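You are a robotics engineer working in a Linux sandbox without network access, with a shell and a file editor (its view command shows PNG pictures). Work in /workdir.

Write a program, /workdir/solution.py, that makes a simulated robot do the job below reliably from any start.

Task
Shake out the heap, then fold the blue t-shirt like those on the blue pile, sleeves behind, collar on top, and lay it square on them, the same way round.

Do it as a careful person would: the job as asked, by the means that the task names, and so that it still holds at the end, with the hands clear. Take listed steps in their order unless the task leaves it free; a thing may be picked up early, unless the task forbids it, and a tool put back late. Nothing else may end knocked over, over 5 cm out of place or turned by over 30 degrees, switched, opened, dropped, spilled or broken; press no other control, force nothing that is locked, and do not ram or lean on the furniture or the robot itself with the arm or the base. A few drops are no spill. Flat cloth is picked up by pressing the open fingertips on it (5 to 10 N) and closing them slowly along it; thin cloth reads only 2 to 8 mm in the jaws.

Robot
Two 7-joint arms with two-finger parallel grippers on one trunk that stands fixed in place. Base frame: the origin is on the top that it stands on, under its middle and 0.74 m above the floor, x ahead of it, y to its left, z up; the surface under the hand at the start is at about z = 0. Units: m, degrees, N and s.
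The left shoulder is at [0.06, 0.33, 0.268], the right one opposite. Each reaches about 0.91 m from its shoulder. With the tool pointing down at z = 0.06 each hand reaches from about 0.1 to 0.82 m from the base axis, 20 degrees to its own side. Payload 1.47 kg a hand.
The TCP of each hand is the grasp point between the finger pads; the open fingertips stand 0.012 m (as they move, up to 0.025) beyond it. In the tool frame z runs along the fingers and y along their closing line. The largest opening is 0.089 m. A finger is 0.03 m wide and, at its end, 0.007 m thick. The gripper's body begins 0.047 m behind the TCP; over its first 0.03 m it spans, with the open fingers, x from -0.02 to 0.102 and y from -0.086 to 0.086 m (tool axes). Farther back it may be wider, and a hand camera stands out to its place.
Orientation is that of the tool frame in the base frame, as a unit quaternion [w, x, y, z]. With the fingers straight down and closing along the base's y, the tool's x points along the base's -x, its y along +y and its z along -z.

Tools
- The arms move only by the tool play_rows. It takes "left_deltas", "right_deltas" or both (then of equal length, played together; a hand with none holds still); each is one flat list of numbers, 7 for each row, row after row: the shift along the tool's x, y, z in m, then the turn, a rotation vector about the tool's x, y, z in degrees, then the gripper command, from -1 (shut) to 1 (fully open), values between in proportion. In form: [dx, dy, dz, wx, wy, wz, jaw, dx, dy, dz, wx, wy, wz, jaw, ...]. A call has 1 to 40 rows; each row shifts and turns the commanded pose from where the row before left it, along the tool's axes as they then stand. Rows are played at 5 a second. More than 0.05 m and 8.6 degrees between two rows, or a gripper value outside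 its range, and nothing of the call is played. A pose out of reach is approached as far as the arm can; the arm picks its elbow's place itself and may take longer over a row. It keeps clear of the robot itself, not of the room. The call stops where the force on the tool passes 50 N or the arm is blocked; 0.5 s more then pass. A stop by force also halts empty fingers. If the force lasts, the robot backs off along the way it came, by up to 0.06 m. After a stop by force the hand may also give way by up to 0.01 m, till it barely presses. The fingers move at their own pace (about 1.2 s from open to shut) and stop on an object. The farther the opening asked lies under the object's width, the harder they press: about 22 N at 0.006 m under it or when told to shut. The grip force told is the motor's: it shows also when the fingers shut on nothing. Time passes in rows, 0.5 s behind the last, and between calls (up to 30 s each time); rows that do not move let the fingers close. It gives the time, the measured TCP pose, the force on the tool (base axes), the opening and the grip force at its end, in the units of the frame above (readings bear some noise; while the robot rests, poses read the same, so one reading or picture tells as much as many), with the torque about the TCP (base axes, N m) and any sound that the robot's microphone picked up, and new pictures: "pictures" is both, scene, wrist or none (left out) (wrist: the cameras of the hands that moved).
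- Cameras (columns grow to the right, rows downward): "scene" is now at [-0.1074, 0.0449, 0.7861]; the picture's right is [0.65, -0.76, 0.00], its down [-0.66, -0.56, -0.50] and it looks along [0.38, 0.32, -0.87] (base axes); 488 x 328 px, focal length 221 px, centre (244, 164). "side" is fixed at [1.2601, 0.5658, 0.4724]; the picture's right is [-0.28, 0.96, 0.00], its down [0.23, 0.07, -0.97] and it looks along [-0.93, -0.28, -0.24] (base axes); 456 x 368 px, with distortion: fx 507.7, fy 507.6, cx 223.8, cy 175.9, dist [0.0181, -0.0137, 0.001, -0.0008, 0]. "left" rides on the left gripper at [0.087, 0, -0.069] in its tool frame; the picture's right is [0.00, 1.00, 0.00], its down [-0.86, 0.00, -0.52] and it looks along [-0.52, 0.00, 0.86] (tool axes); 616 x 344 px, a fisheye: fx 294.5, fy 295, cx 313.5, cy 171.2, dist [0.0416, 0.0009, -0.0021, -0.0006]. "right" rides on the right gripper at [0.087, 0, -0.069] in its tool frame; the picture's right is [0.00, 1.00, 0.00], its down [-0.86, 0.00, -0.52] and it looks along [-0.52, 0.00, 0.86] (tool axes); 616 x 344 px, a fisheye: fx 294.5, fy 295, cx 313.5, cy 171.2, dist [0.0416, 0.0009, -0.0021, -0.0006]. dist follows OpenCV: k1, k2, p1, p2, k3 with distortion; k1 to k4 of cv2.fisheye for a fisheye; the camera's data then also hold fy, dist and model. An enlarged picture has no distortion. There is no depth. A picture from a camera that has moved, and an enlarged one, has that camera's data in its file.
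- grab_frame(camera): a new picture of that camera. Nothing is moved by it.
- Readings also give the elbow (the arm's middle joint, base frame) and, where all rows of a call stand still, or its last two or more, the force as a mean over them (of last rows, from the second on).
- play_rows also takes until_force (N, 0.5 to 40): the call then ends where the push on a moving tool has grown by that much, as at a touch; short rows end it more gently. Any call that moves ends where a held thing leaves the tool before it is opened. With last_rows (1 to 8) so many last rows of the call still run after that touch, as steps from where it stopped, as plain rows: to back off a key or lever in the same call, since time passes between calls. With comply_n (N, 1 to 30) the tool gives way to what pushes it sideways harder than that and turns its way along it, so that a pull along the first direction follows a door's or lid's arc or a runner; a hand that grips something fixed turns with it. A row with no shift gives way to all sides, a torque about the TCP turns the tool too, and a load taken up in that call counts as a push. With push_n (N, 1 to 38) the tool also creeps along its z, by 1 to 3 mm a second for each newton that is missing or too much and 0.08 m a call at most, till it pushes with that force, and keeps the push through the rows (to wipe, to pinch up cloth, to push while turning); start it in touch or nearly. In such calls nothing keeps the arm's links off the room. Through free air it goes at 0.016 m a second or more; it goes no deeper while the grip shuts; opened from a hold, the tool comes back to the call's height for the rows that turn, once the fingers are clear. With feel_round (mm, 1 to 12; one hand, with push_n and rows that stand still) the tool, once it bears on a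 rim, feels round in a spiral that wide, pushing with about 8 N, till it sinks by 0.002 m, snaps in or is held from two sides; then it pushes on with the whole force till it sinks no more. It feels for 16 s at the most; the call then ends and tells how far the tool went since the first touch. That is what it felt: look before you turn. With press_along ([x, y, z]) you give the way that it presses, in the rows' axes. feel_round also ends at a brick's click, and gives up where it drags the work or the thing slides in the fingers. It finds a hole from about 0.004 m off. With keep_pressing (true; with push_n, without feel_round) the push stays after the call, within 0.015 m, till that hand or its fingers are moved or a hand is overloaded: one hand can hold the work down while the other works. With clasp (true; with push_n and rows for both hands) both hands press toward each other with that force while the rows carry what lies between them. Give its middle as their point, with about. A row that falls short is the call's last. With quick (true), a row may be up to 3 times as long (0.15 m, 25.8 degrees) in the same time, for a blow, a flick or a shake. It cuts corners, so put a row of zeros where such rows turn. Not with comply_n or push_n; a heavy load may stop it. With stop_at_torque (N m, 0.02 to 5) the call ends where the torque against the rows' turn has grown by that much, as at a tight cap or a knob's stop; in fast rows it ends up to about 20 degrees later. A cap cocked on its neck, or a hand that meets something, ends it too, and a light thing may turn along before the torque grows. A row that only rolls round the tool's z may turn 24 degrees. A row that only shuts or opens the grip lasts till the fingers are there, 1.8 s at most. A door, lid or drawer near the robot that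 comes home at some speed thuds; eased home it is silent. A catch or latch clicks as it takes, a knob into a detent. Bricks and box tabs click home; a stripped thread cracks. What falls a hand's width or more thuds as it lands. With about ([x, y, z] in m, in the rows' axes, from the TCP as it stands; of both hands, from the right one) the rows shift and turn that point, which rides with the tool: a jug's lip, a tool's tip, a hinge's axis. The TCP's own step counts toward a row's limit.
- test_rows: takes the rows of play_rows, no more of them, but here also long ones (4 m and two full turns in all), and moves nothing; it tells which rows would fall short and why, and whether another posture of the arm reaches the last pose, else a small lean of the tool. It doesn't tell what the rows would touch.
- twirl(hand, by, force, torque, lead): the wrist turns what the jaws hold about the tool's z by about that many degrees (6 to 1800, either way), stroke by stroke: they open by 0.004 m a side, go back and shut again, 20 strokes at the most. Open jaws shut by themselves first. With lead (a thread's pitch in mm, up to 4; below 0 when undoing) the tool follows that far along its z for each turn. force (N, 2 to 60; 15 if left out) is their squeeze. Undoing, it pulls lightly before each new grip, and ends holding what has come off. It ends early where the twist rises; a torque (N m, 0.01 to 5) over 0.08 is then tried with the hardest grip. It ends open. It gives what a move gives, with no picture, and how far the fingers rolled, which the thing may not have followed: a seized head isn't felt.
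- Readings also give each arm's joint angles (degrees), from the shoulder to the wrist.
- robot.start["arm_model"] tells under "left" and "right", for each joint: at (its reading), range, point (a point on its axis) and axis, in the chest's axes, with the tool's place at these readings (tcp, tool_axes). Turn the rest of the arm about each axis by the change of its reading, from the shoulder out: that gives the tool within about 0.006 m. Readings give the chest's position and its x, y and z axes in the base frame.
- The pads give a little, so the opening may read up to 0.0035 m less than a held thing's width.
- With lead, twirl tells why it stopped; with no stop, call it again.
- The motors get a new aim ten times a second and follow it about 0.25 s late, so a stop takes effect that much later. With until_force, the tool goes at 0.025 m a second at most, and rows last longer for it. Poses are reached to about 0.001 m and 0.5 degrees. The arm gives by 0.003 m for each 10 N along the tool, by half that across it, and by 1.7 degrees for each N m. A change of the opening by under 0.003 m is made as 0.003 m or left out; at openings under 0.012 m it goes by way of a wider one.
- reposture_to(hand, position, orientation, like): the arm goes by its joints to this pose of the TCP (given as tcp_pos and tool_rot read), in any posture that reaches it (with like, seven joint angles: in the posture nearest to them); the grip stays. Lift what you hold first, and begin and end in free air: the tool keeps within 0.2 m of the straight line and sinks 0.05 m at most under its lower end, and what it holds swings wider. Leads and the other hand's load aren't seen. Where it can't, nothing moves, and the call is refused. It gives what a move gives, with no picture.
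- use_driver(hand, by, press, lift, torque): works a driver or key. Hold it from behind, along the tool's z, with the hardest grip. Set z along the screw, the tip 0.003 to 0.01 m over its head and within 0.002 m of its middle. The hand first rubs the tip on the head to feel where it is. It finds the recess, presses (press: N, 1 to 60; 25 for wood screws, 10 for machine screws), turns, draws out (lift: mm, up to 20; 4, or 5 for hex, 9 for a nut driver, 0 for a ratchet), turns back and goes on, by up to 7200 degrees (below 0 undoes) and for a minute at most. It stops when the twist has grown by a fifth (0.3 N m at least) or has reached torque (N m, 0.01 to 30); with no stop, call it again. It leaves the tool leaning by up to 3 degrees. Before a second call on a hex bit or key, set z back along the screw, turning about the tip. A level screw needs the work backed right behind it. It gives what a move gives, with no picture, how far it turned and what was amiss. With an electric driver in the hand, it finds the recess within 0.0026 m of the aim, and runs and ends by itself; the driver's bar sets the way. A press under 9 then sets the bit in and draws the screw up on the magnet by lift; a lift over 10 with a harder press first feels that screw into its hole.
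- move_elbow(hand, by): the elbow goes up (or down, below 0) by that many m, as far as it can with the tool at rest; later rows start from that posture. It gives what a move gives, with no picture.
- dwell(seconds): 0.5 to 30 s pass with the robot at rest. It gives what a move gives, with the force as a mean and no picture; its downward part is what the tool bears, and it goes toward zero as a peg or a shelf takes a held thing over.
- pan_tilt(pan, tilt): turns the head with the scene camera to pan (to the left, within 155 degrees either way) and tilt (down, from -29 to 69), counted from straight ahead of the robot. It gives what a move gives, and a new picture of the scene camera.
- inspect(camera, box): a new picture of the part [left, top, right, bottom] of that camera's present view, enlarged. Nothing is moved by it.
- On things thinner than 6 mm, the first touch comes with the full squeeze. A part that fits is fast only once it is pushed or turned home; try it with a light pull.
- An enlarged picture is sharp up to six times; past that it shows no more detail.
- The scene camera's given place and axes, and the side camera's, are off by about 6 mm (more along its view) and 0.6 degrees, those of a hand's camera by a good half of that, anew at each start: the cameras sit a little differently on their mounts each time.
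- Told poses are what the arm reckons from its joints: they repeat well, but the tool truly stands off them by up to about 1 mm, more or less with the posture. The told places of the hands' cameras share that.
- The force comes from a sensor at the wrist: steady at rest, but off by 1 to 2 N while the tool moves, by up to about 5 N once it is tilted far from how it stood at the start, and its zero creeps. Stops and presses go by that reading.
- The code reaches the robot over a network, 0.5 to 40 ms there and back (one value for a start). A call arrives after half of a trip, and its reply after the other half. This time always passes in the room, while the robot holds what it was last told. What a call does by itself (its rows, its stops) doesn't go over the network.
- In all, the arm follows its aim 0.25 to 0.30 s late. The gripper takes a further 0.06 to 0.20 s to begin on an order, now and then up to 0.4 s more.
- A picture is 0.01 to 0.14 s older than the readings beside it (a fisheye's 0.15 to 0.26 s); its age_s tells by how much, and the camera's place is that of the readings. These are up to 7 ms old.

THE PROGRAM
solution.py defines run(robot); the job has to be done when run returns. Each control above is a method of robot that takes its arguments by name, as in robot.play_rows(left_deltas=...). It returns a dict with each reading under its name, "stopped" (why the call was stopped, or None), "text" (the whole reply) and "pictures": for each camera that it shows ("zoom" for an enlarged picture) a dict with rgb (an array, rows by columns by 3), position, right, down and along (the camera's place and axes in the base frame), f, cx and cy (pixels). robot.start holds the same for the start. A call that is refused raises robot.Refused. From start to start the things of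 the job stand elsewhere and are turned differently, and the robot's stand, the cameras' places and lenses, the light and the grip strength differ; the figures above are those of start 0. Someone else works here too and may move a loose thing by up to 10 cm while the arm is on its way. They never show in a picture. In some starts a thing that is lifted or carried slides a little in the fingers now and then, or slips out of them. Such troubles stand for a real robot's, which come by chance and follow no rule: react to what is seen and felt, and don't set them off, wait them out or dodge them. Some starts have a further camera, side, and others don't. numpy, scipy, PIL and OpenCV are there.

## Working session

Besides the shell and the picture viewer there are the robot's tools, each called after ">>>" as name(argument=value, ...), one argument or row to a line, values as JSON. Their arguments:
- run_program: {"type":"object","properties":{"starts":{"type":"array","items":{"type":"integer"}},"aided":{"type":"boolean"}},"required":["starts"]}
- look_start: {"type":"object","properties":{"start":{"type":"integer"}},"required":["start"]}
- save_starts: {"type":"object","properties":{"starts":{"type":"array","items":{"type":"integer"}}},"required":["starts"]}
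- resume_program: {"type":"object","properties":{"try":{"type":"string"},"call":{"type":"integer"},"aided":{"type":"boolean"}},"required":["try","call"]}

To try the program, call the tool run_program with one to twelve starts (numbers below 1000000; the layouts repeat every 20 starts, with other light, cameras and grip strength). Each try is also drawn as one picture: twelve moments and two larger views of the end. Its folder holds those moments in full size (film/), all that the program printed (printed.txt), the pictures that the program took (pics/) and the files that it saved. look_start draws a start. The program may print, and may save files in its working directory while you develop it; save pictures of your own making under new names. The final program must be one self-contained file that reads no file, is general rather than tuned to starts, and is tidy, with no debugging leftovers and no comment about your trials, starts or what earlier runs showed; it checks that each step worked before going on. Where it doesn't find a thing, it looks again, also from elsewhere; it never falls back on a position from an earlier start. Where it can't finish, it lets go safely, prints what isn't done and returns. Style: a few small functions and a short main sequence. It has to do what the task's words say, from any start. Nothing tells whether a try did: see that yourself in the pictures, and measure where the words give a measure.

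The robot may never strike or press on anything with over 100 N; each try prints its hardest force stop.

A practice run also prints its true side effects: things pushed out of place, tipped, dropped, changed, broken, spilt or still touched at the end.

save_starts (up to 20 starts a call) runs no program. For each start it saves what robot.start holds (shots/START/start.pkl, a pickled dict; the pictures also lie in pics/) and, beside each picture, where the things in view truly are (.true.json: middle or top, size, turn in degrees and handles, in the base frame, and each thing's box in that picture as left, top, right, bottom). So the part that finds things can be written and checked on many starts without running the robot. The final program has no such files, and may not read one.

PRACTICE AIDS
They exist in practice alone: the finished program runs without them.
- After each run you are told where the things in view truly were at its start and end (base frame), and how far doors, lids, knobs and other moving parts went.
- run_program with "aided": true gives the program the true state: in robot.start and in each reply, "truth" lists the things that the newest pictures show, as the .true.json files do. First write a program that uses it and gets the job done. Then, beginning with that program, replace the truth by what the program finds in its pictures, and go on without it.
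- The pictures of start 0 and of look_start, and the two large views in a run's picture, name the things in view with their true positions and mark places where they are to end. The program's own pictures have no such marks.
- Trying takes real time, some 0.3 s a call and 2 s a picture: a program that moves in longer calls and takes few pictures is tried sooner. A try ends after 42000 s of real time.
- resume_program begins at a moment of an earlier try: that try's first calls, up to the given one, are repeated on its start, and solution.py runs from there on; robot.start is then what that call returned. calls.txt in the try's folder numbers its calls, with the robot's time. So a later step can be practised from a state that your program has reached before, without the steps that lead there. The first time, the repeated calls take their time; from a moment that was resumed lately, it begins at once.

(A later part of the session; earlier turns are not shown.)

```bash
cd /workdir; cat src/a_rig.py src/b_see.py
```

```text
"""Shake out the blue t-shirt, fold it like those on the blue pile and lay it on them.

The shirt is unfolded by taking its lowest tips again and again until it hangs by its hem.
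It is laid face down with the hem folded up, its sides are folded in, and the packet is
lifted by its fold and turned face up on to the pile.
"""
from collections import namedtuple
from functools import partial

import cv2
import numpy as np
from scipy import ndimage
from scipy.optimize import least_squares
from scipy.spatial.transform import Rotation

HANDS = ("left", "right")
SIDE = {"left": 1, "right": -1}
OTHER = {"left": "right", "right": "left"}
SHOULDER = {hand: np.array([0.06, 0.33 * SIDE[hand], 0.268]) for hand in HANDS}
FINGER = 0.0245  # from the TCP to the fingertips
OPENING = 0.089
PILE_HEIGHT = 0.035


class Miss(Exception):
    """A step did not work."""


# ---------------------------------------------------------------- moving

# Where the fingertips go, how the tool stands, how wide the jaws are; None keeps a part as it is.
Pose = namedtuple("Pose", "tip rot width", defaults=(None, None, None))


def heading(degrees):
    return np.array([np.cos(np.radians(degrees)), np.sin(np.radians(degrees))])


def bearing(vector):
    return np.degrees(np.arctan2(vector[1], vector[0]))


def tool(yaw, lean=(0, 0)):
    """Fingers down with the camera toward yaw, then leant to point by so many degrees along x and y."""
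    upright = Rotation.from_euler("ZX", [yaw, 180], degrees=True)
    return Rotation.from_rotvec([lean[1], -lean[0], 0], degrees=True) * upright


def overreach(hand, tip, rot):
    """The vector by which this pose puts the wrist outside the arm's reach."""
    along = rot.apply([0, 0, 1])
    wrist = tip - 0.271 * along - SHOULDER[hand]
    span = np.hypot(wrist @ along, np.linalg.norm(np.cross(wrist, along)) - 0.076)
    return (span - np.clip(span, 0.165, 0.632)) * wrist / np.linalg.norm(wrist)


def reaching(hand, tip, rot, width=None):
    """The pose asked, leant to or from the shoulder as far as the arm needs to reach it."""
    tip, leans = np.array(tip, float), []
    hinge = np.append(heading(bearing(tip - SHOULDER[hand]) - 90), 0)
    for lean in sorted(range(-44, 81, 2), key=abs):
        leant = Rotation.from_rotvec(lean * hinge, degrees=True) * rot
        leans.append((np.linalg.norm(overreach(hand, tip, leant)), leant))
        if leans[-1][0] == 0:
            break
    return Pose(tip, min(leans, key=lambda each: each[0])[1], width)


def pose(hand, tip, yaw, lean=(0, 0), width=None):
    return reaching(hand, tip, tool(yaw, lean), width)


def aloft(hand, x, y, z):
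    """A pose for carrying cloth: turned inward, and the more level the higher it is."""
    yaw = -45 * SIDE[hand]
    way = np.interp(x, [0.26, 0.38], [-75, -45]) * SIDE[hand]
    return pose(hand, [x, y, z], yaw, np.interp(z, [0.3, 0.8], [0, 75]) * heading(way))


def abreast(x, span, z):
    return {hand: aloft(hand, x, SIDE[hand] * span / 2, z) for hand in HANDS}


class Rig:
    """The robot with its newest readings."""

    def __init__(self, robot):
        self.robot = robot
        self.now = dict(robot.start)
        self.asked = {hand: self.width(hand) if self.width(hand) > 0.025 else 0.0 for hand in HANDS}
        self.camera_error = np.zeros(6)
        self.table_box = self.table_edge = self.pile = None
        self.over_pile = False

    def call(self, name, **arguments):
        try:
            reply = getattr(self.robot, name)(**arguments)
        except self.robot.Refused as refusal:
            raise Miss(f"{name} was refused: {refusal}") from refusal
        self.now.update(reply)
        return reply

    def rot(self, hand):
        return Rotation.from_quat(np.roll(self.now[hand + "_tool_rot"], -1))

    def tip(self, hand):
        return self.now[hand + "_tcp_pos"] + self.rot(hand).apply([0, 0, FINGER])

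    def width(self, hand):
        return self.now[hand + "_grip_width"]

    def holds(self, hand):
        return self.asked[hand] == 0 and self.width(hand) > 0.001

    def span(self):
        return np.linalg.norm(self.tip("left") - self.tip("right"))

    def track(self, legs, step, turn):
        """The poses row by row. A leg maps hands to poses and may ask for more "rows"."""
        hands = [hand for hand in HANDS if any(hand in leg for leg in legs)]
        tracks = {hand: [Pose(self.tip(hand), self.rot(hand), self.asked[hand])] for hand in hands}
        for leg in legs:
            changes, rows = {}, leg.get("rows", 1)
            for hand in hands:
                start = tracks[hand][-1]
                goal = Pose(*(old if new is None else new for old, new in zip(start, leg.get(hand, start))))
                shift, spin = goal.tip - start.tip, (start.rot.inv() * goal.rot).as_rotvec(degrees=True)
                changes[hand] = (start, shift, spin, goal.width)
                rows = max(rows, int(np.ceil(max(np.linalg.norm(shift) / step, np.linalg.norm(spin) / turn))))
            for hand, (start, shift, spin, width) in changes.items():
                for part in np.arange(1, rows + 1) / rows:
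                    tip, rot = start.tip + part * shift, start.rot * Rotation.from_rotvec(part * spin, degrees=True)
                    tracks[hand].append(Pose(tip - overreach(hand, tip, rot), rot, width))
        return {hand: poses[1:] for hand, poses in tracks.items()}

    def deltas(self, hand, poses):
        tcp, rot, flat = np.array(self.now[hand + "_tcp_pos"]), self.rot(hand), []
        for goal in poses:
            goal_tcp = goal.tip - goal.rot.apply([0, 0, FINGER])
            flat += [*rot.inv().apply(goal_tcp - tcp), *(rot.inv() * goal.rot).as_rotvec(degrees=True),
                     min(2 * goal.width / OPENING - 1, 1)]
            tcp, rot = goal_tcp, goal.rot
        return [round(float(value), 6) for value in flat]

    def move(self, *legs, step=0.08, turn=18, **options):
        """Play the legs; any stop but a touch that was asked for is a miss."""
        if step > 0.045:
            options["quick"] = True
        tracks = self.track(legs, step, turn if step > 0.045 else 8)
        for first in range(0, len(next(iter(tracks.values()))), 40):
            part = {hand: poses[first:first + 40] for hand, poses in tracks.items()}
            reply = self.call("play_rows", **{hand + "_deltas": self.deltas(hand, poses) for hand, poses in part.items()}, **options)
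            self.asked.update({hand: poses[-1].width for hand, poses in part.items()})
            if reply["stopped"]:
                if "until_force" in options and "as much as was asked" in reply["stopped"]:
                    return
                raise Miss(reply["stopped"])
            if max(np.linalg.norm(poses[-1].tip - self.tip(hand)) for hand, poses in part.items()) > 0.04:
                raise Miss("an arm falls short of its way")

    def picture(self, camera="scene", box=None):
        reply = self.call("inspect", camera=camera, box=box) if box else self.call("grab_frame", camera=camera)
        picture = next(iter(reply["pictures"].values()))
        return corrected(picture, self.camera_error) if camera == "scene" else picture


def shifted(rig, hands, shift):
    return {hand: reaching(hand, rig.tip(hand) + shift, rig.rot(hand)) for hand in hands}


def jaws(hands, width):
    return {hand: Pose(width=width) for hand in hands}


def pause(rows):
    return {"rows": rows}


def bowed(rig, goals):
    """Two legs to the goals that bow round each hand's own shoulder."""
    halfway = {}
    for hand, goal in goals.items():
        ends = np.array([rig.tip(hand), goal.tip]) - SHOULDER[hand]
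        middle = ends.mean(0)
        middle[:2] *= np.linalg.norm(ends[:, :2], axis=1).mean() / np.linalg.norm(middle[:2])
        spin = (rig.rot(hand).inv() * goal.rot).as_rotvec()
        halfway[hand] = reaching(hand, SHOULDER[hand] + middle, rig.rot(hand) * Rotation.from_rotvec(spin / 2), goal.width)
    return halfway, goals


def parked(hand):
    return pose(hand, [0.41, 0.46 * SIDE[hand], 0.31], -20 * SIDE[hand])


def park(rig, hands=HANDS):
    rig.move(*bowed(rig, {hand: parked(hand) for hand in hands}), step=0.1)
    rest_posture(rig, hands)


def rest_posture(rig, hands=HANDS):
    """See to it that these hands are parked with their elbows up."""
    for hand in hands:
        goal = parked(hand)
        if np.linalg.norm(rig.tip(hand) - goal.tip) > 0.02 or abs(rig.now[hand + "_joint angles"][2]) > 25:
            rig.call("reposture_to", hand=hand, position=(goal.tip + [0, 0, FINGER]).tolist(),
                     orientation=np.roll(goal.rot.as_quat(), 1).tolist(), like=[-20, -19, 0, 120, 0, 80, -40])


def confirm(fact, otherwise):
    if not fact:
        raise Miss(otherwise)


def carry(rig, hands, *legs, **options):
    """Move, and make sure that these hands still hold the cloth."""
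    rig.move(*legs, **options)
    confirm(all(rig.holds(hand) for hand in hands), "the shirt slipped out of the fingers")


def shake(rig, hands, strokes):
    down, up = shifted(rig, hands, [0, 0, -0.12]), shifted(rig, hands, [0, 0, 0])
    carry(rig, hands, *[down, pause(1), up, pause(1)] * strokes, pause(2), step=0.14)


def pinch(rig, grips):
    """Press the open fingertips on the cloth at these poses and close them along it; feel for cloth that lies high."""
    def above(height):
        return {hand: grip._replace(tip=grip.tip + [0, 0, height + abs(grip.rot.as_matrix()[2, :2]) @ [0.013, 0.4 * grip.width]])
                for hand, grip in grips.items()}
    rig.move(*bowed(rig, above(0.10)), above(0.04) | pause(2), above(0.012), above(0) | pause(2), step=0.09)
    try:
        if any(grip.tip[2] > 0 for grip in grips.values()):
            rig.move(pause(3), jaws(grips, 0) | pause(2), step=0.04, push_n=8)
        else:
            rig.move(jaws(grips, 0), step=0.04)
    except Miss as stop:
        confirm("left the tool" in str(stop), str(stop))
        rig.move(jaws(grips, 0), step=0.04)
    return all(rig.holds(hand) for hand in grips)


def let_go(rig, hands, width=0.06):
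    """Open, draw the fingers out of the cloth and rise."""
    rig.move(jaws(hands, width), step=0.04)
    drawn = {hand: reaching(hand, rig.tip(hand) - rig.rot(hand).apply([0, 0, 0.04]), rig.rot(hand)) for hand in hands}
    risen = {hand: reaching(hand, goal.tip + [0, 0, 0.08], goal.rot) for hand, goal in drawn.items()}
    rig.move(drawn | pause(2), risen)


def clear(rig):
    """Open and park the hands, wherever they are; the one that reaches farther across goes first."""
    astray = [hand for hand in HANDS if np.linalg.norm(rig.tip(hand) - parked(hand).tip) > 0.02]
    if astray:
        try:
            let_go(rig, astray)
        except Miss:
            confirm(min(rig.tip(hand)[2] for hand in astray) > 0.05, "the hands do not come off the table")
        rest_posture(rig, sorted(astray, key=lambda hand: SIDE[hand] * rig.tip(hand)[1]))


def take(rig, find):
    """Pinch the cloth where find() says; after a miss, let go and look again."""
    for attempt in range(3):
        grips = find(attempt)
        if pinch(rig, grips):
            return grips
        let_go(rig, grips)
        park(rig, grips)
    raise Miss("the fingers close on nothing")
# ---------------------------------------------------------------- seeing

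TABLE = np.stack(np.mgrid[0:0.68:0.002, -0.5:0.8:0.002], -1)  # x and y of a level grid
WALL = np.stack(np.mgrid[-0.5:0.5:0.004, 0:0.8:0.004], -1)  # y and z of an upright grid

# A stack's outline with its middle, turn and size; the middle of its print and the way that it reads.
Stack = namedtuple("Stack", "points centre yaw length width logo way")
# The y and z, counted from the grip, of the points of the hanging shirt and of its print as far as that shows.
Hanging = namedtuple("Hanging", "points logo")


def corrected(picture, error):
    turn = Rotation.from_rotvec(error[3:])
    return dict(picture, position=picture["position"] + error[:3],
                **{axis: turn.apply(np.array(picture[axis])) for axis in ("right", "down", "along")})


def project(picture, points):
    rays = np.asarray(points, float) - picture["position"]
    x, y, z = (rays @ picture[axis] for axis in ("right", "down", "along"))
    if picture.get("model") == "fisheye":
        radius = np.hypot(x, y) + 1e-9
        angle = np.arctan2(radius, z)
        scale = angle * np.polyval([*picture["dist"][::-1], 1], angle ** 2) / radius
    else:
        scale = 1 / np.maximum(z, 1e-6)
    return np.stack([picture["cx"] + picture["f"] * x * scale,
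                     picture["cy"] + picture.get("fy", picture["f"]) * y * scale], -1)


def sample(picture, points):
    """The picture's colours at a grid of points."""
    pixels = project(picture, points).astype(np.float32) - 0.5
    return cv2.remap(np.ascontiguousarray(picture["rgb"]), pixels[..., 0], pixels[..., 1], cv2.INTER_LINEAR)


def box_round(picture, points):
    pixels = project(picture, points)
    return [int(value) for value in (*np.maximum(pixels.min(0), 0), *np.minimum(pixels.max(0), picture["rgb"].shape[1::-1]))]


def largest(mask, within=True):
    """The piece of the mask that has most of itself within the given part."""
    labels, count = ndimage.label(mask)
    return labels == 1 + np.argmax(np.bincount(labels[mask & within], minlength=count + 2)[1:])


def is_blue(colours):
    red, _, blue = np.moveaxis(cv2.GaussianBlur(colours, (0, 0), 0.8).astype(float), -1, 0)
    return (blue - red) / (blue + red + 12) > 0.24


def is_lime(colours):
    red, green, blue = np.moveaxis(colours.astype(float), -1, 0)
    return (green > 0.95 * blue) & (green > 1.15 * red)


def cloth(blue, within=True):
    """One piece of blue cloth, with its print filled in."""
    return ndimage.binary_fill_holes(largest(ndimage.binary_opening(blue), within))


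def axes(yaw):
    return np.array([heading(yaw), heading(yaw + 90)]).T


def edge(points, through, toward):
    """Where the cloth ends on the line through a point, in the direction given."""
    ahead, across = ((points - through) @ axes(toward)).T
    on_line = abs(across) < 0.008
    confirm(on_line.any(), "the shirt does not lie as it should")
    return through + ahead[on_line].max() * heading(toward)


def farthest(points, direction):
    return points[np.argmax(points @ direction)]


def covered(rig, height=0.004, camera="scene"):
    """The points of the table, beside the pile, that blue cloth covers."""
    picture = rig.picture(camera, rig.table_box if camera == "scene" else None)
    blue = is_blue(sample(picture, np.insert(TABLE, 2, height, axis=-1)))
    return TABLE[cloth(blue & (TABLE[..., 1] < rig.pile.points[:, 1].min() - 0.02))]


def lying(rig, height=0.004):
    points = covered(rig, height)
    confirm(len(points) >= 200, "the shirt is not seen on the table")
    return points


def look_down(rig, hand, x, y):
    rig.move(*bowed(rig, {hand: pose(hand, [x, y, 0.40], 0, (22, 0), OPENING)}), pause(1))


def search(rig):
    """The points that the shirt covers, as the head sees them or else the right hand from above."""
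    points = covered(rig)
    if len(points) < 200:
        look_down(rig, "right", 0.4, -0.1)
        points = covered(rig, camera="right")
        park(rig, ["right"])
    confirm(len(points) >= 200, "the blue t-shirt is not seen on the table")
    return points


def hanging(rig, hands):
    """See the shirt that hangs from these hands."""
    picture, grip = rig.picture(), np.mean([rig.tip(hand) for hand in hands], axis=0)
    wall = np.insert(WALL, 0, grip[0], axis=-1)
    rays = wall - picture["position"]
    behind = wall - rays * (wall[..., 2:] - 0.03) / np.minimum(rays[..., 2:], -1e-6)
    on_pile = (behind[..., :2] > rig.pile.points.min(0) - 0.03).all(-1) & (behind[..., 0] < rig.table_edge)
    colours = sample(picture, wall)
    blue = is_blue(colours)
    shirt = cloth(blue & ~on_pile, np.linalg.norm(WALL - grip[1:] + [0, 0.2], axis=-1) < 0.15)
    confirm(shirt.sum() > 100, "no shirt is seen under the hands")
    lime = is_lime(colours) & ndimage.binary_erosion(ndimage.binary_fill_holes(ndimage.binary_closing(shirt, iterations=4)), iterations=2)
    pale = ndimage.binary_erosion(shirt, iterations=3) & ~blue
    logo = lime if lime.sum() > 30 else pale & (pale.sum() > 150)
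    return Hanging(WALL[shirt] - grip[1:], WALL[logo] - grip[1:])


def stack_in(picture, height):
    """The large blue rectangle on the left of the table, if the picture shows one with a print."""
    colours = sample(picture, np.insert(TABLE, 2, height, axis=-1))
    blue = is_blue(colours)
    filled = ndimage.binary_fill_holes(blue)
    core = largest(ndimage.distance_transform_edt(filled) > 40, TABLE[..., 1] > 0.35)
    whole = largest(filled & (ndimage.distance_transform_edt(~core) < 70), core)
    lime = whole & ~blue & (colours[..., 1] > 1.15 * colours[..., 2])
    white = whole & ~blue & ~ndimage.binary_dilation(lime, iterations=4)
    if min(core.sum(), lime.sum(), white.sum()) < 50:
        return None
    points = TABLE[whole]
    rows = points.mean(0) + np.linspace([-0.1, 0], [0.1, 0], 11)
    middles = np.array([(edge(points, row, 90) + edge(points, row, -90)) / 2 for row in rows])
    yaw = bearing([1, np.polyfit(*middles.T, 1)[0]])
    low, high = np.percentile(points @ axes(yaw), [0, 100], axis=0)
    return Stack(points, axes(yaw) @ (low + high) / 2, yaw, *(high - low),
                 TABLE[whole & ~blue].mean(0), bearing(TABLE[white].mean(0) - TABLE[lime].mean(0)))


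def view_stack(rig, height):
    """Look down on the blue pile with the left hand, from other places if it isn't seen."""
    for x, y in (0.37, 0.52), (0.44, 0.42), (0.34, 0.62):
        look_down(rig, "left", x, y)
        stack = stack_in(rig.picture("left"), height)
        if stack:
            return stack
    raise Miss("the blue pile with a print on top is not seen")


def seen_tip(rig, picture, hand):
    """Where the picture shows the end of the shut fingers, which lie across the view."""
    tip, along = rig.tip(hand), rig.rot(hand).apply([0, 0, 1])
    across = np.cross(along, tip - picture["position"])
    ahead, aside = np.mgrid[-0.04:0.045:0.0005, -0.05:0.05:0.0005]
    grid = tip + ahead[..., None] * along + aside[..., None] * across / np.linalg.norm(across)
    colours = sample(picture, grid)
    grey = colours.mean(-1)
    finger = largest(ndimage.binary_opening((grey < 0.65 * np.percentile(grey, 75)) & ~is_blue(colours), iterations=3))
    confirm(finger.any(), "the fingers are not seen")
    return grid[finger & (ahead > np.percentile(ahead[finger], 99.7) - 0.008)].mean(0) + 0.004 * along


def calibrate(rig, view):
    """Find how the head camera truly sits by showing it both hands' fingertips."""
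    goals = {}
    for hand in HANDS:
        tip = np.array([0.44, 0.14 * SIDE[hand], 0.22])
        yaw = bearing(tip - view["position"]) - 90 * SIDE[hand]
        goals[hand] = Pose(tip, tool(yaw, 90 * heading(yaw)), 0.0)
    rig.move(goals, pause(1))
    rig.camera_error = np.zeros(6)
    picture = rig.picture(box=box_round(view, [[x, y, 0.22] for x in (0.38, 0.5) for y in (-0.2, 0.2)]))
    tips = [rig.tip(hand) for hand in HANDS]
    seen = project(picture, [seen_tip(rig, picture, hand) for hand in HANDS])

    def misfit(error):
        angles = (project(corrected(picture, error), tips) - seen) / picture["f"]
        return np.append(angles / 0.001, error / np.repeat([0.006, 0.01], 3))
    rig.camera_error = least_squares(misfit, np.zeros(6), x_scale=0.01).x


def far_edge(picture):
    """The x at which the table's warm colour gives way to the floor's."""
    xs, ys = np.mgrid[0.45:0.67:0.001, -0.3:0.3:0.01]
    colours = sample(picture, np.stack([xs, ys, 0 * xs], -1)).astype(float)
    warmth = ndimage.gaussian_filter1d(np.median(colours[..., 0] - colours[..., 2], axis=1), 3, order=1)
    return xs[np.argmin(warmth), 0]


def get_ready(rig):
    rest_posture(rig)
    view = rig.call("pan_tilt", pan=0, tilt=44)["pictures"]["scene"]
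    rig.table_box = box_round(view, [[x, y, 0] for x in (0.12, 0.68) for y in (-0.44, 0.44)])
    calibrate(rig, view)
    rig.move({hand: parked(hand)._replace(width=OPENING) for hand in HANDS}, step=0.1)
    rig.table_edge = far_edge(rig.picture(box=rig.table_box))
    rig.pile = view_stack(rig, PILE_HEIGHT)
    park(rig, ["left"])
```

```bash
cd /workdir; cat src/c_unfold.py
```

```text
# ---------------------------------------------------------------- shaking out

FULL_LENGTH = 0.62  # a shirt that hangs shorter from one hand is still bunched


def tip_grip(hand, points, toward, yaw=None):
    """A grip just inside the tip of the cloth that points that way, turned near to yaw or else as is easy for the arm."""
    confirm(len(points) > 200, "no tip of the shirt lies on the table")
    tip = farthest(points, heading(toward))
    inward = bearing(points[np.linalg.norm(points - tip, axis=1) < 0.05].mean(0) - tip)
    straight = bearing(tip - SHOULDER[hand][:2])
    if yaw is None:
        yaw = straight - 10 * SIDE[hand]
    yaw = np.clip(yaw + (inward - yaw + 90) % 180 - 90, straight - 152, straight + 152)
    return pose(hand, [*(tip + 0.018 * heading(inward)), 0], yaw, width=0.055)


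def take_tips(rig, towards, camera_outside=False):
    """Each hand that is named takes the tip that points its way."""
    def find(attempt):
        points = lying(rig)
        grips = {hand: tip_grip(hand, points, toward, toward if camera_outside else None) for hand, toward in towards.items()}
        left, right = (grips[hand].tip if hand in grips else rig.tip(hand) for hand in HANDS)
        confirm(np.linalg.norm(left - right) > 0.2, "the hands would come too near each other")
        return grips
    take(rig, find)


def take_any(rig):
    """Get the shirt into one hand, from the table or from the pile if it was brought there, and tell which hand."""
    def find(attempt):
        if rig.over_pile and (attempt < 2 or len(covered(rig)) < 200):
            spot = rig.pile.centre + (0.12 - 0.1 * attempt) * heading(rig.pile.yaw)
            return {"left": pose("left", [*spot, PILE_HEIGHT + 0.02], 0, width=0.06)}
        points, toward = search(rig), (205, 250, 160)[attempt]
        points = points[(points[:, 0] > 0.225) & (points[:, 1] > -0.33)]
        hand = "left" if len(points) and farthest(points, heading(toward))[1] > 0.24 else "right"
        return {hand: tip_grip(hand, points, toward)}

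    holding = [hand for hand in HANDS if rig.holds(hand) and rig.tip(hand)[2] > 0.15]
    if not holding:
        clear(rig)
        holding = list(take(rig, find))
    return holding[0]


def lift_off(rig):
    """A leg that raises each hand that is down at the table."""
    return shifted(rig, [hand for hand in HANDS if rig.tip(hand)[2] < 0.15], [0, 0, 0.1])


def depth_of(seen):
    return -seen.points[:, 1].min()


def dangle(rig, hand):
    """Shake the shirt in this hand alone and tell how long it then hangs."""
    other = OTHER[hand]
    if rig.asked[other] == 0:
        rig.move(jaws([other], 0.06), step=0.04)
    carry(rig, [hand], lift_off(rig), {hand: aloft(hand, 0.375, 0, max(0.42, rig.tip(hand)[2])), other: parked(other)},
          {hand: aloft(hand, 0.39, -0.1 * SIDE[hand], 0.835)})
    rig.over_pile = False
    rest_posture(rig, [other])
    shake(rig, [hand], 2)
    return min(depth_of(hanging(rig, [hand])), 0.75)


def pass_to_lowest(rig, hand, length):
    """Drag the lowest tip sideways along the table and take it with the other hand; a short bundle is let go first."""
    path = (0.35, -0.22, length + 0.02), (0.38, 0.02, length - 0.06), (0.40, 0.31, length - 0.19), (0.40, 0.28, length - 0.32)
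    if length < FULL_LENGTH:
        path = *path[:2], (0.40, 0.22, length - 0.19), (0.40, 0.22, 0)
    carry(rig, [hand], *[{hand: aloft(hand, x, y * SIDE[hand], max(z, 0.07))} for x, y, z in path], step=0.065)
    if length < FULL_LENGTH:
        let_go(rig, [hand])
        park(rig, [hand])
    take_tips(rig, {OTHER[hand]: -90 * SIDE[hand]})


def spread(rig):
    """Draw the shirt taut between the hands, shake it and see how it hangs."""
    span = rig.span()
    carry(rig, HANDS, lift_off(rig), abreast(0.42, span - 0.02, 0.76))
    carry(rig, HANDS, abreast(0.42, min(span + 0.37, 0.86), 0.76), step=0.005, until_force=3)
    carry(rig, HANDS, abreast(0.42, 0.93 * rig.span(), 0.76))
    shake(rig, HANDS, 1)
    return hanging(rig, HANDS)


def level(hand, x, y, z, yaw=-45):
    """A pose for trailing cloth, leant so that the wrist keeps neither too near the shoulder nor too far from it."""
    lean = np.interp(x, [0.24, 0.46, 0.67], [-25, 0, 25]) + np.interp(z, [0.4, 0.75], [0, 60])
    return pose(hand, [x, y, z], yaw * SIDE[hand], (lean, 0))


def trail(rig, span, depth, heights, rest, excess):
    """Draw the shirt up over the table's far edge, so that it trails flat, till excess() finds neither side too far out.

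    The hands pull at these heights, and higher each time; to let the shirt be seen, they sink to the x and z of rest.
    """
    def at(x, zs, span=span):
        return {hand: level(hand, x, SIDE[hand] * span / 2, z) for hand, z in zip(HANDS, np.broadcast_to(zs, 2))}
    beyond = rig.table_edge + 0.07
    pull = [at(0.24 + (beyond - 0.24) * part, heights + 0.08 * part) for part in 1 - np.sin(np.linspace(0, np.pi / 2, 13))]
    carry(rig, HANDS, at(beyond, depth + 0.04 + heights - np.mean(heights)) | pause(6), *pull, step=0.06)
    for _ in range(7):
        carry(rig, HANDS, at(0.24, heights), pause(1), at(*rest, min(span, 0.46)), step=0.06)
        points = lying(rig)
        if max(excess(points)) < 0:
            return points
        heights = heights + np.maximum(0.014 + 0.65 * excess(points), 0)
    raise Miss("the shirt still hangs over the table's edge")


def hand_at_top(seen):
    """The hand nearer to the collar: the print lies its way, and so does the bulk of the cloth over the lowest tip."""
    lowest = farthest(seen.points, [0, -1])
    bulk = seen.points[abs(seen.points[:, 1] - lowest[1] - 0.18) < 0.04, 0]
    way = np.median(seen.logo[:, 0]) if len(seen.logo) else np.sum(2 * bulk - lowest[0])
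    return "left" if way > 0 else "right"


def swap_to_lowest(rig, seen):
    """Trail the lowest tip outward along the table and change one grip to it.

    Each such change turns the shirt's other face to the robot. If the print shows, the hand at the hem changes, so
    that the shirt hangs by its top with its back to the robot. If not, the hand at the top changes first.
    """
    span, (y, z) = rig.span(), farthest(seen.points, [0, -1])
    hand = OTHER[hand_at_top(seen)] if len(seen.logo) else hand_at_top(seen)
    path = [abreast(x, span, max(height - z, 0.08)) for x, height in ((0.25, 0.02), (0.40, -0.06), (0.53, -0.2))]
    carry(rig, HANDS, *path, abreast(0.49, min(span, 0.52), 0.06), step=0.06)
    let_go(rig, [hand])
    other = OTHER[hand]
    carry(rig, [other], {hand: parked(hand), other: aloft(other, 0.54, 0.32 * SIDE[other], 0.13)})
    rest_posture(rig, [hand])
    take_tips(rig, {hand: 180 - 15 * np.sign(y)})


def lower_corners(seen):
    return [farthest(seen.points, [0.6 * SIDE[hand], -1]) for hand in HANDS]


def swap_to_corners(rig, seen):
    """Change both grips to the lower corners: to those of the hem, or to the sleeves if the shirt hangs head down."""
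    def excess(points):
        return np.array([points[SIDE[hand] * points[:, 1] > 0, 0].max(initial=0) for hand in HANDS]) + 0.015 - rig.table_edge
    left, right = lower_corners(seen)
    tilt = np.clip(0.55 * (right[1] - left[1]), -0.1, 0.1)
    depth = max(depth_of(seen) - abs(tilt), 0.35)
    trail(rig, rig.span(), depth, depth - 0.17 + np.array([tilt, -tilt]), rest=(0.24, 0.05), excess=excess)
    let_go(rig, HANDS)
    park(rig)
    take_tips(rig, {hand: (70 if head_down(seen) else 35) * SIDE[hand] for hand in HANDS}, camera_outside=True)


def turn_round(rig, seen):
    """Turn the shirt's other face to the robot: lay it down after a quarter turn, change hands and turn on."""
    def turned(angle, y, z, yaws):
        return {hand: pose(hand, [*([0.385, y] + 0.175 * heading(angle + 90 * SIDE[hand])), z], yaw)
                for hand, yaw in zip(HANDS, yaws)}
    depth = min(depth_of(seen), 0.66)
    carry(rig, HANDS, abreast(0.4, 0.35, 0.72), turned(45, 0.08, 0.7, (0, 90)), turned(90, 0.17, depth, (45, 135)), pause(3),
          turned(90, 0.08, 0.16, (45, 135)), turned(90, -0.11, 0.02, (45, 135)) | pause(5), step=0.06)
    let_go(rig, HANDS)
    park(rig)
    take_tips(rig, {"left": -55, "right": -125}, camera_outside=True)
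    carry(rig, HANDS, lift_off(rig), turned(-90, 0, 0.4, (-45, -80)), turned(-45, 0, 0.6, (-45, -15)), abreast(0.4, 0.35, 0.72))


def hem_below(seen):
    """Whether the shirt ends below in a straight edge with square corners, as wide as a hem."""
    left, right = lower_corners(seen)
    width = np.linalg.norm(left - right)
    along, up = ((seen.points - right) @ axes(bearing(left - right))).T
    inside = (abs(up - 0.1) < 0.1) & (abs(along - width / 2) < width / 2)
    cells = 0.2 * width / 0.004 ** 2
    return 0.345 < width < 0.47 and (up < 0.2).sum() + cells - 2 * inside.sum() < 0.27 * cells


def head_down(seen):
    return len(seen.logo) >= 100 and np.median(seen.logo[:, 1]) < -0.36


def hangs_open(seen, span):
    """Whether the shirt hangs by the corners of its hem, with its print facing the robot, level and in the middle."""
    if not head_down(seen):
        return False
    (y, z), spreads = np.median(seen.logo, axis=0), np.cov(seen.logo.T)
    slant = bearing([spreads[0, 0] - spreads[1, 1], 2 * spreads[0, 1]]) / 2
    return span > 0.39 and abs(y) < 0.06 and z < -0.448 and abs(slant) < 9


def next_swap(seen, span, turns):
    """The change of grips that brings the shirt nearer to hanging open, after it was just turned round so many times."""
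    shows_print, depth = len(seen.logo) > 0, depth_of(seen)
    if head_down(seen) or hem_below(seen) and not shows_print:
        return swap_to_corners
    wrong_way_round = hem_below(seen) and depth > 0.45 if shows_print else depth > 0.57 and span < 0.47
    if wrong_way_round:
        return turn_round if turns < (1 if shows_print else 2) else swap_to_corners
    return swap_to_lowest


def shake_out(rig):
    """Shake the shirt and pass it from tip to tip until it hangs open."""
    hand, turns = take_any(rig), 0
    for _ in range(4):
        pass_to_lowest(rig, hand, dangle(rig, hand))
        if rig.holds(hand):
            break
        hand = OTHER[hand]
    else:
        raise Miss("the heap does not shake out")
    for _ in range(9):
        seen = spread(rig)
        if hangs_open(seen, rig.span()):
            return seen
        confirm(rig.span() > 0.33, "the shirt is twisted")
        swap = next_swap(seen, rig.span(), turns)
        turns = turns + 1 if swap is turn_round else 0
        swap(rig, seen)
    raise Miss("the shirt does not hang open by its hem")
```

```bash
cd /workdir; cat src/d_fold.py src/y_var.py src/x_scan.py src/z_dbg.py
```

```text
# ---------------------------------------------------------------- folding

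def collar(points):
    """The point between the collar's two tips, at the far end of the shirt."""
    ys = points[points[:, 0] > points[:, 0].max() - 0.2, 1].mean() + np.arange(-0.12, 0.121, 0.002)
    outline = np.array([points[abs(points[:, 1] - y) < 0.003, 0].max(initial=0) for y in ys])
    tips, notch = (outline[:-72] + outline[72:]) / 2, outline[36:-36]
    best = np.argmax(ndimage.gaussian_filter1d(2 * tips - notch, 1.5))
    return np.array([tips[best], ys[best + 36]])


def shoulders(points):
    """A point of the left shoulder's outline and its like on the right."""
    middle = collar(points)
    return np.array([edge(points, middle + [0, 0.15 * SIDE[hand]], 0) for hand in HANDS])


def ends_of(points):
    """The middle of the fold and the middle of the collar."""
    inside = edge(points, points.mean(0), 180) + [0.04, 0]
    fold = edge(points, (edge(points, inside, 90) + edge(points, inside, -90)) / 2, 180)
    return fold, collar(points)


def halve(rig, seen):
    """Lay the shirt face down from its hem, collar far, and carry the hem back over it to make the pile's length."""
    def hem(ahead, z, rows):
        spots = {hand: fold + axes(yaw) @ [ahead, 0.515 * span * SIDE[hand]] for hand in HANDS}
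        return {hand: level(hand, *spot, z, yaw=45) for hand, spot in spots.items()} | pause(rows)
    span, depth = rig.span(), depth_of(seen)
    points = trail(rig, 0.95 * span, depth, 0.2 + 0.31 * depth, rest=(0.22, 0.3),
                   excess=lambda points: shoulders(points)[:, 0] + 0.026 - rig.table_edge)
    yaw = bearing(np.subtract(*shoulders(points))) - 90
    confirm(abs(yaw) < 12, "the shirt lies askew")
    fold = collar(points) - (rig.pile.length + 0.011) * heading(yaw)
    carry(rig, HANDS, hem(0, 0.25, 1), hem(0.14, 0.18, 4), hem(0.26, 0.04, 5))
    more = 2 * (fold - edge(lying(rig), fold, yaw + 180)) @ heading(yaw)
    confirm(more > -0.015, "the shirt is bunched at its fold")
    carry(rig, HANDS, *[hem(0.26 + min(more, 0.055), z, 2) for z in (0.032, 0.012)])
    let_go(rig, HANDS, 0.045)
    park(rig)


def fold_side(rig, hand, fold, top):
    """Fold this hand's side of the shirt on to the back: the other hand reaches over for the sleeve, this one takes the corner."""
    side, yaw, other = SIDE[hand], bearing(top - fold), OTHER[hand]
    ahead, out = heading(yaw), heading(yaw + 90 * side)

    def find(each, distance, twist, lean, attempt):
        points = lying(rig)
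        row = edge(points, fold + 0.19 * out, yaw + 180) + distance * ahead
        spot = edge(points, row, bearing(out)) - 0.012 * (1 + attempt) * out
        return {each: pose(each, [*spot, 0], yaw + twist * side, (lean, 0), 0.04 + 0.01 * attempt)}

    def over(each, angle):
        spot, part = grips[each].tip[:2], (1 - np.cos(angle)) / 2
        lean, creep, spare = (8, 0.012, 0.001) if each == hand else (16 * part - 30, 0, -0.004)
        arm = (spot - top) @ out - rig.pile.width / 2 - spare
        spot = spot + part * (creep * ahead - 2 * arm * out)
        return {each: pose(each, [*spot, 0.024 * part + 0.6 * arm * np.sin(angle)], yaw, (lean, 25 * side * part))}
    grips = take(rig, partial(find, other, 0.205, 30, 0))
    carry(rig, [other], over(other, 0.25) | {hand: pose(hand, [0.28, 0.4 * side, 0.14], yaw)} | pause(4))
    grips |= take(rig, partial(find, hand, 0.03, 0, 8))
    carry(rig, HANDS, *[over(hand, angle) | over(other, angle) for angle in np.linspace(0, np.pi, 10)[1:]], step=0.04)
    let_go(rig, HANDS, 0.04)
    park(rig)


def fold_sides(rig):
    """Fold in the right side, then the left one so far that the two make the pile's width."""
    fold, top = ends_of(lying(rig))
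    confirm(abs(top[0] - fold[0] - rig.pile.length - 0.008) < 0.025, "the doubled shirt is not as long as the pile")
    fold_side(rig, "right", fold, top)
    middle = (fold + top) / 2
    shift = edge(lying(rig, 0.008), middle, -90) + [0, rig.pile.width / 2 - 0.008] - middle
    confirm(abs(shift[1]) < 0.025, "the first side is not folded in as far as the pile's")
    fold_side(rig, "left", fold + shift, top + shift)


# ---------------------------------------------------------------- stacking

def breadth(points, through):
    return edge(points, through, 90)[1] - edge(points, through, -90)[1]


def firm_up(rig, grips):
    """Lift a little; a hand that then holds too few layers pinches again."""
    for _ in range(2):
        carry(rig, HANDS, shifted(rig, HANDS, [0, 0, 0.03]), pause(3))
        thin = [hand for hand in HANDS if rig.width(hand) < 0.0055]
        if not thin:
            return
        rig.move(shifted(rig, HANDS, [0, 0, -0.022]) | pause(2))
        let_go(rig, thin, 0.04)
        pinch(rig, {hand: grips[hand] for hand in thin})


def take_packet(rig):
    """Take the folded shirt by its fold, through the flaps, and tell where its ends lay.

    The right hand pinches aslant, to make up for how it has to lean when it reaches over to the pile.
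    """
    def find(attempt):
        points = lying(rig, 0.01)
        ends[:] = fold, top = ends_of(points)
        confirm(abs(breadth(points, (fold + top) / 2) + 0.01 - rig.pile.width) < 0.028, "the folded shirt is not as wide as the pile")
        sides = {hand: edge(points, fold + [0.04, 0], 90 * SIDE[hand]) for hand in HANDS}
        return {hand: pose(hand, [*(edge(points, side - [0, 0.032 * SIDE[hand]], 180) + [0.019, 0]), 0.008],
                           yaws[hand], 8 * heading(yaws[hand] - 90), 0.052) for hand, side in sides.items()}
    ends, yaws = [], {"left": 82, "right": 120}
    firm_up(rig, take(rig, find))
    return ends


def hangs_folded(seen, length):
    """Whether the fold runs taut between the hands, with the print facing the robot under it."""
    top, bottom = (edge(seen.points, [0, 0], toward)[1] for toward in (90, -90))
    return top > -0.025 and abs(bottom + length - 0.01) < 0.06 and len(seen.logo) > 50


def lay_on_pile(rig):
    """Turn the folded shirt face up on to the pile: the collar lands first, the fold is carried on over it."""
    pile = rig.pile = view_stack(rig, PILE_HEIGHT)
    park(rig, ["left"])
    fold, top = take_packet(rig)
    length, offsets = top[0] - fold[0], {hand: rig.tip(hand)[1] - fold[1] for hand in HANDS}
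    skew = bearing(top - fold) + 90 - bearing(rig.tip("left") - rig.tip("right"))
    frame = axes(pile.yaw + 0.7 * np.clip(skew, -5, 5) - 1)

    def at(short, z, rows, centre=pile.centre):
        """The fold so far short of its place; the hands lean as they must to reach and to keep clear of each other."""
        leans = {"left": (np.interp(short, [0, 0.14], [-35, 0]), np.interp(short, [0.14, 0.33], [0, 8])),
                 "right": (np.interp(short, [0.06, 0.33], [0, -18]), np.interp(z, [0.13, 0.4], [40, 30]))}
        trims = {"left": (0.003, 0.004), "right": (-0.009, -0.008)}
        place = centre + (length / 2 - 0.045) * heading(pile.yaw)
        spots = {hand: place + frame @ np.add([-short, offsets[hand]], trims[hand]) for hand in HANDS}
        return {hand: pose(hand, [*spots[hand], z], pile.yaw + 90, leans[hand]) for hand in HANDS} | pause(rows)
    carry(rig, HANDS, shifted(rig, HANDS, [0.02, 0, 0.05]), at(0.12, length + 0.05, 9, centre=[pile.centre[0], 0]), pause(2))
    confirm(hangs_folded(hanging(rig, HANDS), length), "the folded shirt sags between the hands")
    rig.over_pile = True
    carry(rig, HANDS, at(0.14, length + 0.09, 16), at(0.33, length + 0.075, 7), pause(2))
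    carry(rig, HANDS, at(0.34, length + 0.025, 2), at(0.19, 0.27, 5), at(0.06, 0.13, 5), at(0, PILE_HEIGHT + 0.04, 4))
    let_go(rig, HANDS, 0.035)
    rig.move({"right": pose("right", [0.5, 0.05, 0.3], 60, (0, 20)), "left": pose("left", [0.45, 0.55, 0.25], 45)})
    park(rig)


def on_pile(rig, ahead, aside, height, rows=1):
    spot = rig.pile.centre + axes(rig.pile.yaw) @ [ahead, aside]
    return {"left": pose("left", [*spot, PILE_HEIGHT + height], rig.pile.yaw, width=0.05)} | pause(rows)


def stroke(rig, ahead, aside, height, by=0.0):
    """Legs that set the left fingertips down on the laid shirt, slide them so far toward its fold and lift them."""
    slide = [on_pile(rig, ahead + by, aside, height, 4), pause(1)] if by else []
    return [on_pile(rig, ahead, aside, 0.075), pause(1), on_pile(rig, ahead, aside, height, 2), pause(1),
            *slide, on_pile(rig, ahead + by, aside, 0.075), pause(1)]


def smooth(rig):
    """Stroke the wrinkles out over the fold, and pat the shirt down where the flaps lie under it."""
    end = rig.pile.length / 2
    strokes = [(end - 0.05, aside, 0.014, 0.03) for aside in (0.04, -0.04)]
    strokes += [(end - 0.04, aside, 0.026, 0.025) for aside in (0.09, -0.09)]
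    strokes += [(end - 0.04, aside, 0.03, 0.06) for aside in (0.075, -0.075)]
    for side in -1, 1:
        strokes += [(ahead, 0.095 * side, 0.012) for ahead in np.linspace(end - 0.008, 0.06 - end, 8)]
        strokes += [(ahead, 0.055 * side, 0.012) for ahead in np.linspace(0.1 - end, end - 0.015, 6)]
        strokes += [(end - 0.005, 0.076 * side, 0.012)]
    rig.move(*[leg for each in strokes for leg in stroke(rig, *each)])


def overhangs(stack, pile):
    """How far the stack reaches beyond the pile, all along its fold and all along each of its sides."""
    points = (stack.points - pile.centre) @ axes(pile.yaw)
    fold = [edge(points, [0, y], 0)[0] - pile.length / 2 for y in np.linspace(-0.11, 0.11, 23)]
    return [fold, *([edge(points, [x, 0], 90 * side)[1] * side - pile.width / 2 for x in np.linspace(-0.1, 0.15, 26)] for side in (1, -1))]


def lies_well(rig):
    """Whether the shirt lies on the pile, within its edges, with nothing sticking out and reading the same way."""
    try:
        pile, now = rig.pile, view_stack(rig, PILE_HEIGHT + 0.022)
        sides = overhangs(now, pile)
    except Miss:
        return False
    finally:
        park(rig, ["left"])
    fold, left, right = (np.percentile(side, 90) for side in sides)
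    sticking_out = max(max(side) - np.median(side) for side in sides)
    logo_off = (now.logo - pile.logo) @ axes(pile.yaw) - [0.008, 0]
    return (fold < 0.025 and max(left, right) < 0.023 and left + right < 0.028 and sticking_out < 0.015
            and max(abs(logo_off)) < 0.022 and abs((now.way - pile.way + 180) % 360 - 180) < 7)


def fold_and_stack(rig):
    if rig.pile is None:
        get_ready(rig)
    halve(rig, shake_out(rig))
    fold_sides(rig)
    lay_on_pile(rig)
    smooth(rig)
    confirm(lies_well(rig), "the shirt does not lie like those on the pile")


def give_up(rig):
    """Set down on the table whatever is held, and take the hands away."""
    holding = [hand for hand in HANDS if rig.holds(hand)]
    if holding:
        rig.move(*[{hand: aloft(hand, 0.38, 0.1 * SIDE[hand], z) for hand in holding} for z in (0.6, 0.1)])
    clear(rig)


def run(robot):
    rig = Rig(robot)
    for _ in range(12):
        try:
            return fold_and_stack(rig)
        except Miss as miss:
            print(f"Not done yet: {miss}.")
        if rig.now["time"] > 1000:
            break
    try:
        give_up(rig)
    except Miss as miss:
        print(f"The hands are not clear: {miss}.")
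    print("The blue t-shirt does not lie neatly folded on the blue pile.")
TRACE = "dangle spread take_packet firm_up trail swap_to_lowest swap_to_corners turn_round ends_of lies_well get_ready pinch halve fold_sides far_edge hangs_folded take_any breadth lay_on_pile"
CAP = 380
class Done(Exception): pass
_dangle, _check, _confirm, _get_ready, _swap, _carry = dangle, lies_well, confirm, get_ready, swap_to_lowest, carry
def get_ready(rig):
    _get_ready(rig); log("PILE", *rig.pile[1:], rig.camera_error)
def dangle(rig, hand):
    if rig.now["time"] > CAP - 110: raise Done
    return _dangle(rig, hand)
def swap_to_lowest(rig, seen):
    if rig.now["time"] > CAP - 60: raise Done
    return _swap(rig, seen)
def confirm(fact, otherwise):
    if not fact:
        who = sys._getframe(2).f_code.co_name if sys._getframe(1).f_code.co_name in ("carry", "find", "edge") else sys._getframe(1).f_code.co_name
        log("MISS", sys._getframe(1).f_code.co_name, who, otherwise, _S["rig"].now["time"], _S["rig"].width("left"), _S["rig"].width("right"))
        if " as the pile" in otherwise or "sags" in otherwise or "bunched" in otherwise: return
    _confirm(fact, otherwise)
def carry(rig, hands, *legs, **options):
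    _carry(rig, hands, *legs, **options)
    if sys._getframe(1).f_code.co_name in ("lay_on_pile", "firm_up"): log("GRIPS", str(rig.width("left")), str(rig.width("right")))
_smooth = smooth
def smooth(rig):
    scan(rig, "left", *rig.pile.centre, 2); _smooth(rig)
def lies_well(rig):
    scan(rig, "left", *rig.pile.centre, 2)
    log("CHECK", bool(_check(rig))); raise Done

def scan(rig, hand, x, y, n=2, z=0.04):
    for dy in (-0.02, 0.1)[:n]:
        rig.move(*bowed(rig, {hand: pose(hand, [x + (0.01 if hand == "left" else -0.03), y + dy, 0.33], 0, (22, 0), OPENING)}), pause(2))
        rot = rig.rot(hand); cam = rig.now[hand + "_tcp_pos"] + rot.apply([0.087, 0, -0.069])
        view = dict(position=cam, right=rot.apply([0, 1, 0]), down=rot.apply([-0.857, 0, -0.515]), along=rot.apply([-0.515, 0, 0.857]),
                    model="fisheye", dist=[0.04, 0, 0, 0], f=295, cx=308, cy=172, rgb=np.zeros((344, 616, 3)))
        rig.picture(hand, box_round(view, [[x + a, y + b, z] for a in (-0.23, 0, 0.23) for b in (-0.19, 0, 0.19)]))
    log("TOP", str(_S["truth"].get("blue t-shirt"))[23:190])

import sys, time, pickle
_LOG = open("log.txt", "w"); _T0 = time.time(); _S = dict(k=0, truth={}, rig=None)
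def _f(v):
    if isinstance(v, (float, np.floating)): return f"{v:.3f}"
    if isinstance(v, np.ndarray): return str(np.round(v.astype(float), 3).tolist()).replace(" ", "") if v.size <= 6 else None
    if isinstance(v, (bool, int, str, np.integer, np.bool_)): return str(v)[:140]
    if isinstance(v, dict): parts = [_f(x) for x in v.values()]
    elif isinstance(v, (tuple, list)): parts = [_f(x) for x in v]
    else: return None
    return None if None in parts or not 0 < len(parts) < 9 else "(" + ",".join(parts) + ")"
def log(*a): print(*[_f(v) or "_" for v in a], file=_LOG, flush=True)
_call, _picture, _move = Rig.call, Rig.picture, Rig.move
def call(self, name, **k):
    _S["rig"] = self; reply = _call(self, name, **k)
    if name == "reposture_to": log("  reposture", k["hand"], self.now["time"])
    for t in reply.get("truth") or []:
        if t["name"] != "folded blue t-shirt" or t["centre"][2] > 0.02: _S["truth"][t["name"]] = t
    return reply
def picture(self, camera="scene", box=None):
    pic = _picture(self, camera, box); _S["k"] += 1; f = sys._getframe(1); names = []
    while f and len(names) < 2:
        if not f.f_code.co_name.startswith(("<", "_", "covered", "lying")): names.append(f.f_code.co_name)
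        f = f.f_back
    tag = names[1] if names[0] in ("hanging",) else names[0]
    pickle.dump(dict(pic=pic, truth=_S["truth"], last={k: v for k, v in self.now.items() if k not in ("pictures", "text")}), open(f"s{_S['k']:03d}_{tag}.pkl", "wb"))
    t = _S["truth"].get("blue t-shirt")
    print(f"  snap {_S['k']} {tag} t={self.now['time']}", *(["neck", t["neck"], "top", t["top_z"]] if t else []), file=_LOG, flush=True)
    return pic
def move(self, *legs, **k):
    t0 = self.now["time"]; tr = self.track(legs, k.get("step", 0.08), k.get("turn", 18) if k.get("step", 0.08) > 0.045 else 8); who = sys._getframe(1).f_code.co_name
    try: _move(self, *legs, **k)
    except Miss as e:
        print("  TEXT", self.now.get("text", "")[:300].replace("\n", " "), file=_LOG)
        log("  STOP", who, str(e), *[x for h in tr for x in (h, self.tip(h), str(np.round(self.now[h + "_joint angles"]).astype(int).tolist()))]); raise
    n = len(next(iter(tr.values()))); dt = self.now["time"] - t0
    if "until_force" not in k and "push_n" not in k:
        for h, t in tr.items():
            e = np.linalg.norm(t[-1].tip - self.tip(h))
            if e > 0.008: log("  short", who, h, e, t[-1].tip, str(np.round(self.now[h + "_joint angles"]).astype(int).tolist()))
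    if who == "pinch": log("  force", *[x for h in tr for x in (self.tip(h)[2], float(self.now[h + "_force"][2]))])
    if dt > n * 0.2 + 2.0: log("  slow", who, n, "rows", dt)
    for h in tr:
        if abs(self.now[h + "_joint angles"][2]) > 100: log("  flipped", who, h, str(np.round(self.now[h + "_joint angles"]).astype(int).tolist()))
Rig.call, Rig.picture, Rig.move = call, picture, move
TRACE = globals().get("TRACE", "")
def _profile(frame, event, arg):
    if event == "return" and frame.f_globals is globals() and frame.f_code.co_name in TRACE.split():
        rig = _S["rig"]; items = [f"{k}={_f(v)}" for k, v in frame.f_locals.items() if _f(v)]
        print(f"{frame.f_code.co_name} t={rig.now['time']} w={rig.width('left')},{rig.width('right')} ->{_f(arg)}", *items, file=_LOG, flush=True)
_run = run
def run(robot):
    sys.setprofile(_profile)
    try: _run(robot)
    except (Miss, Done) as e: log("ABORT", str(e), _S["rig"].now["time"])
    finally: sys.setprofile(None); log("wall", time.time() - _T0)
```

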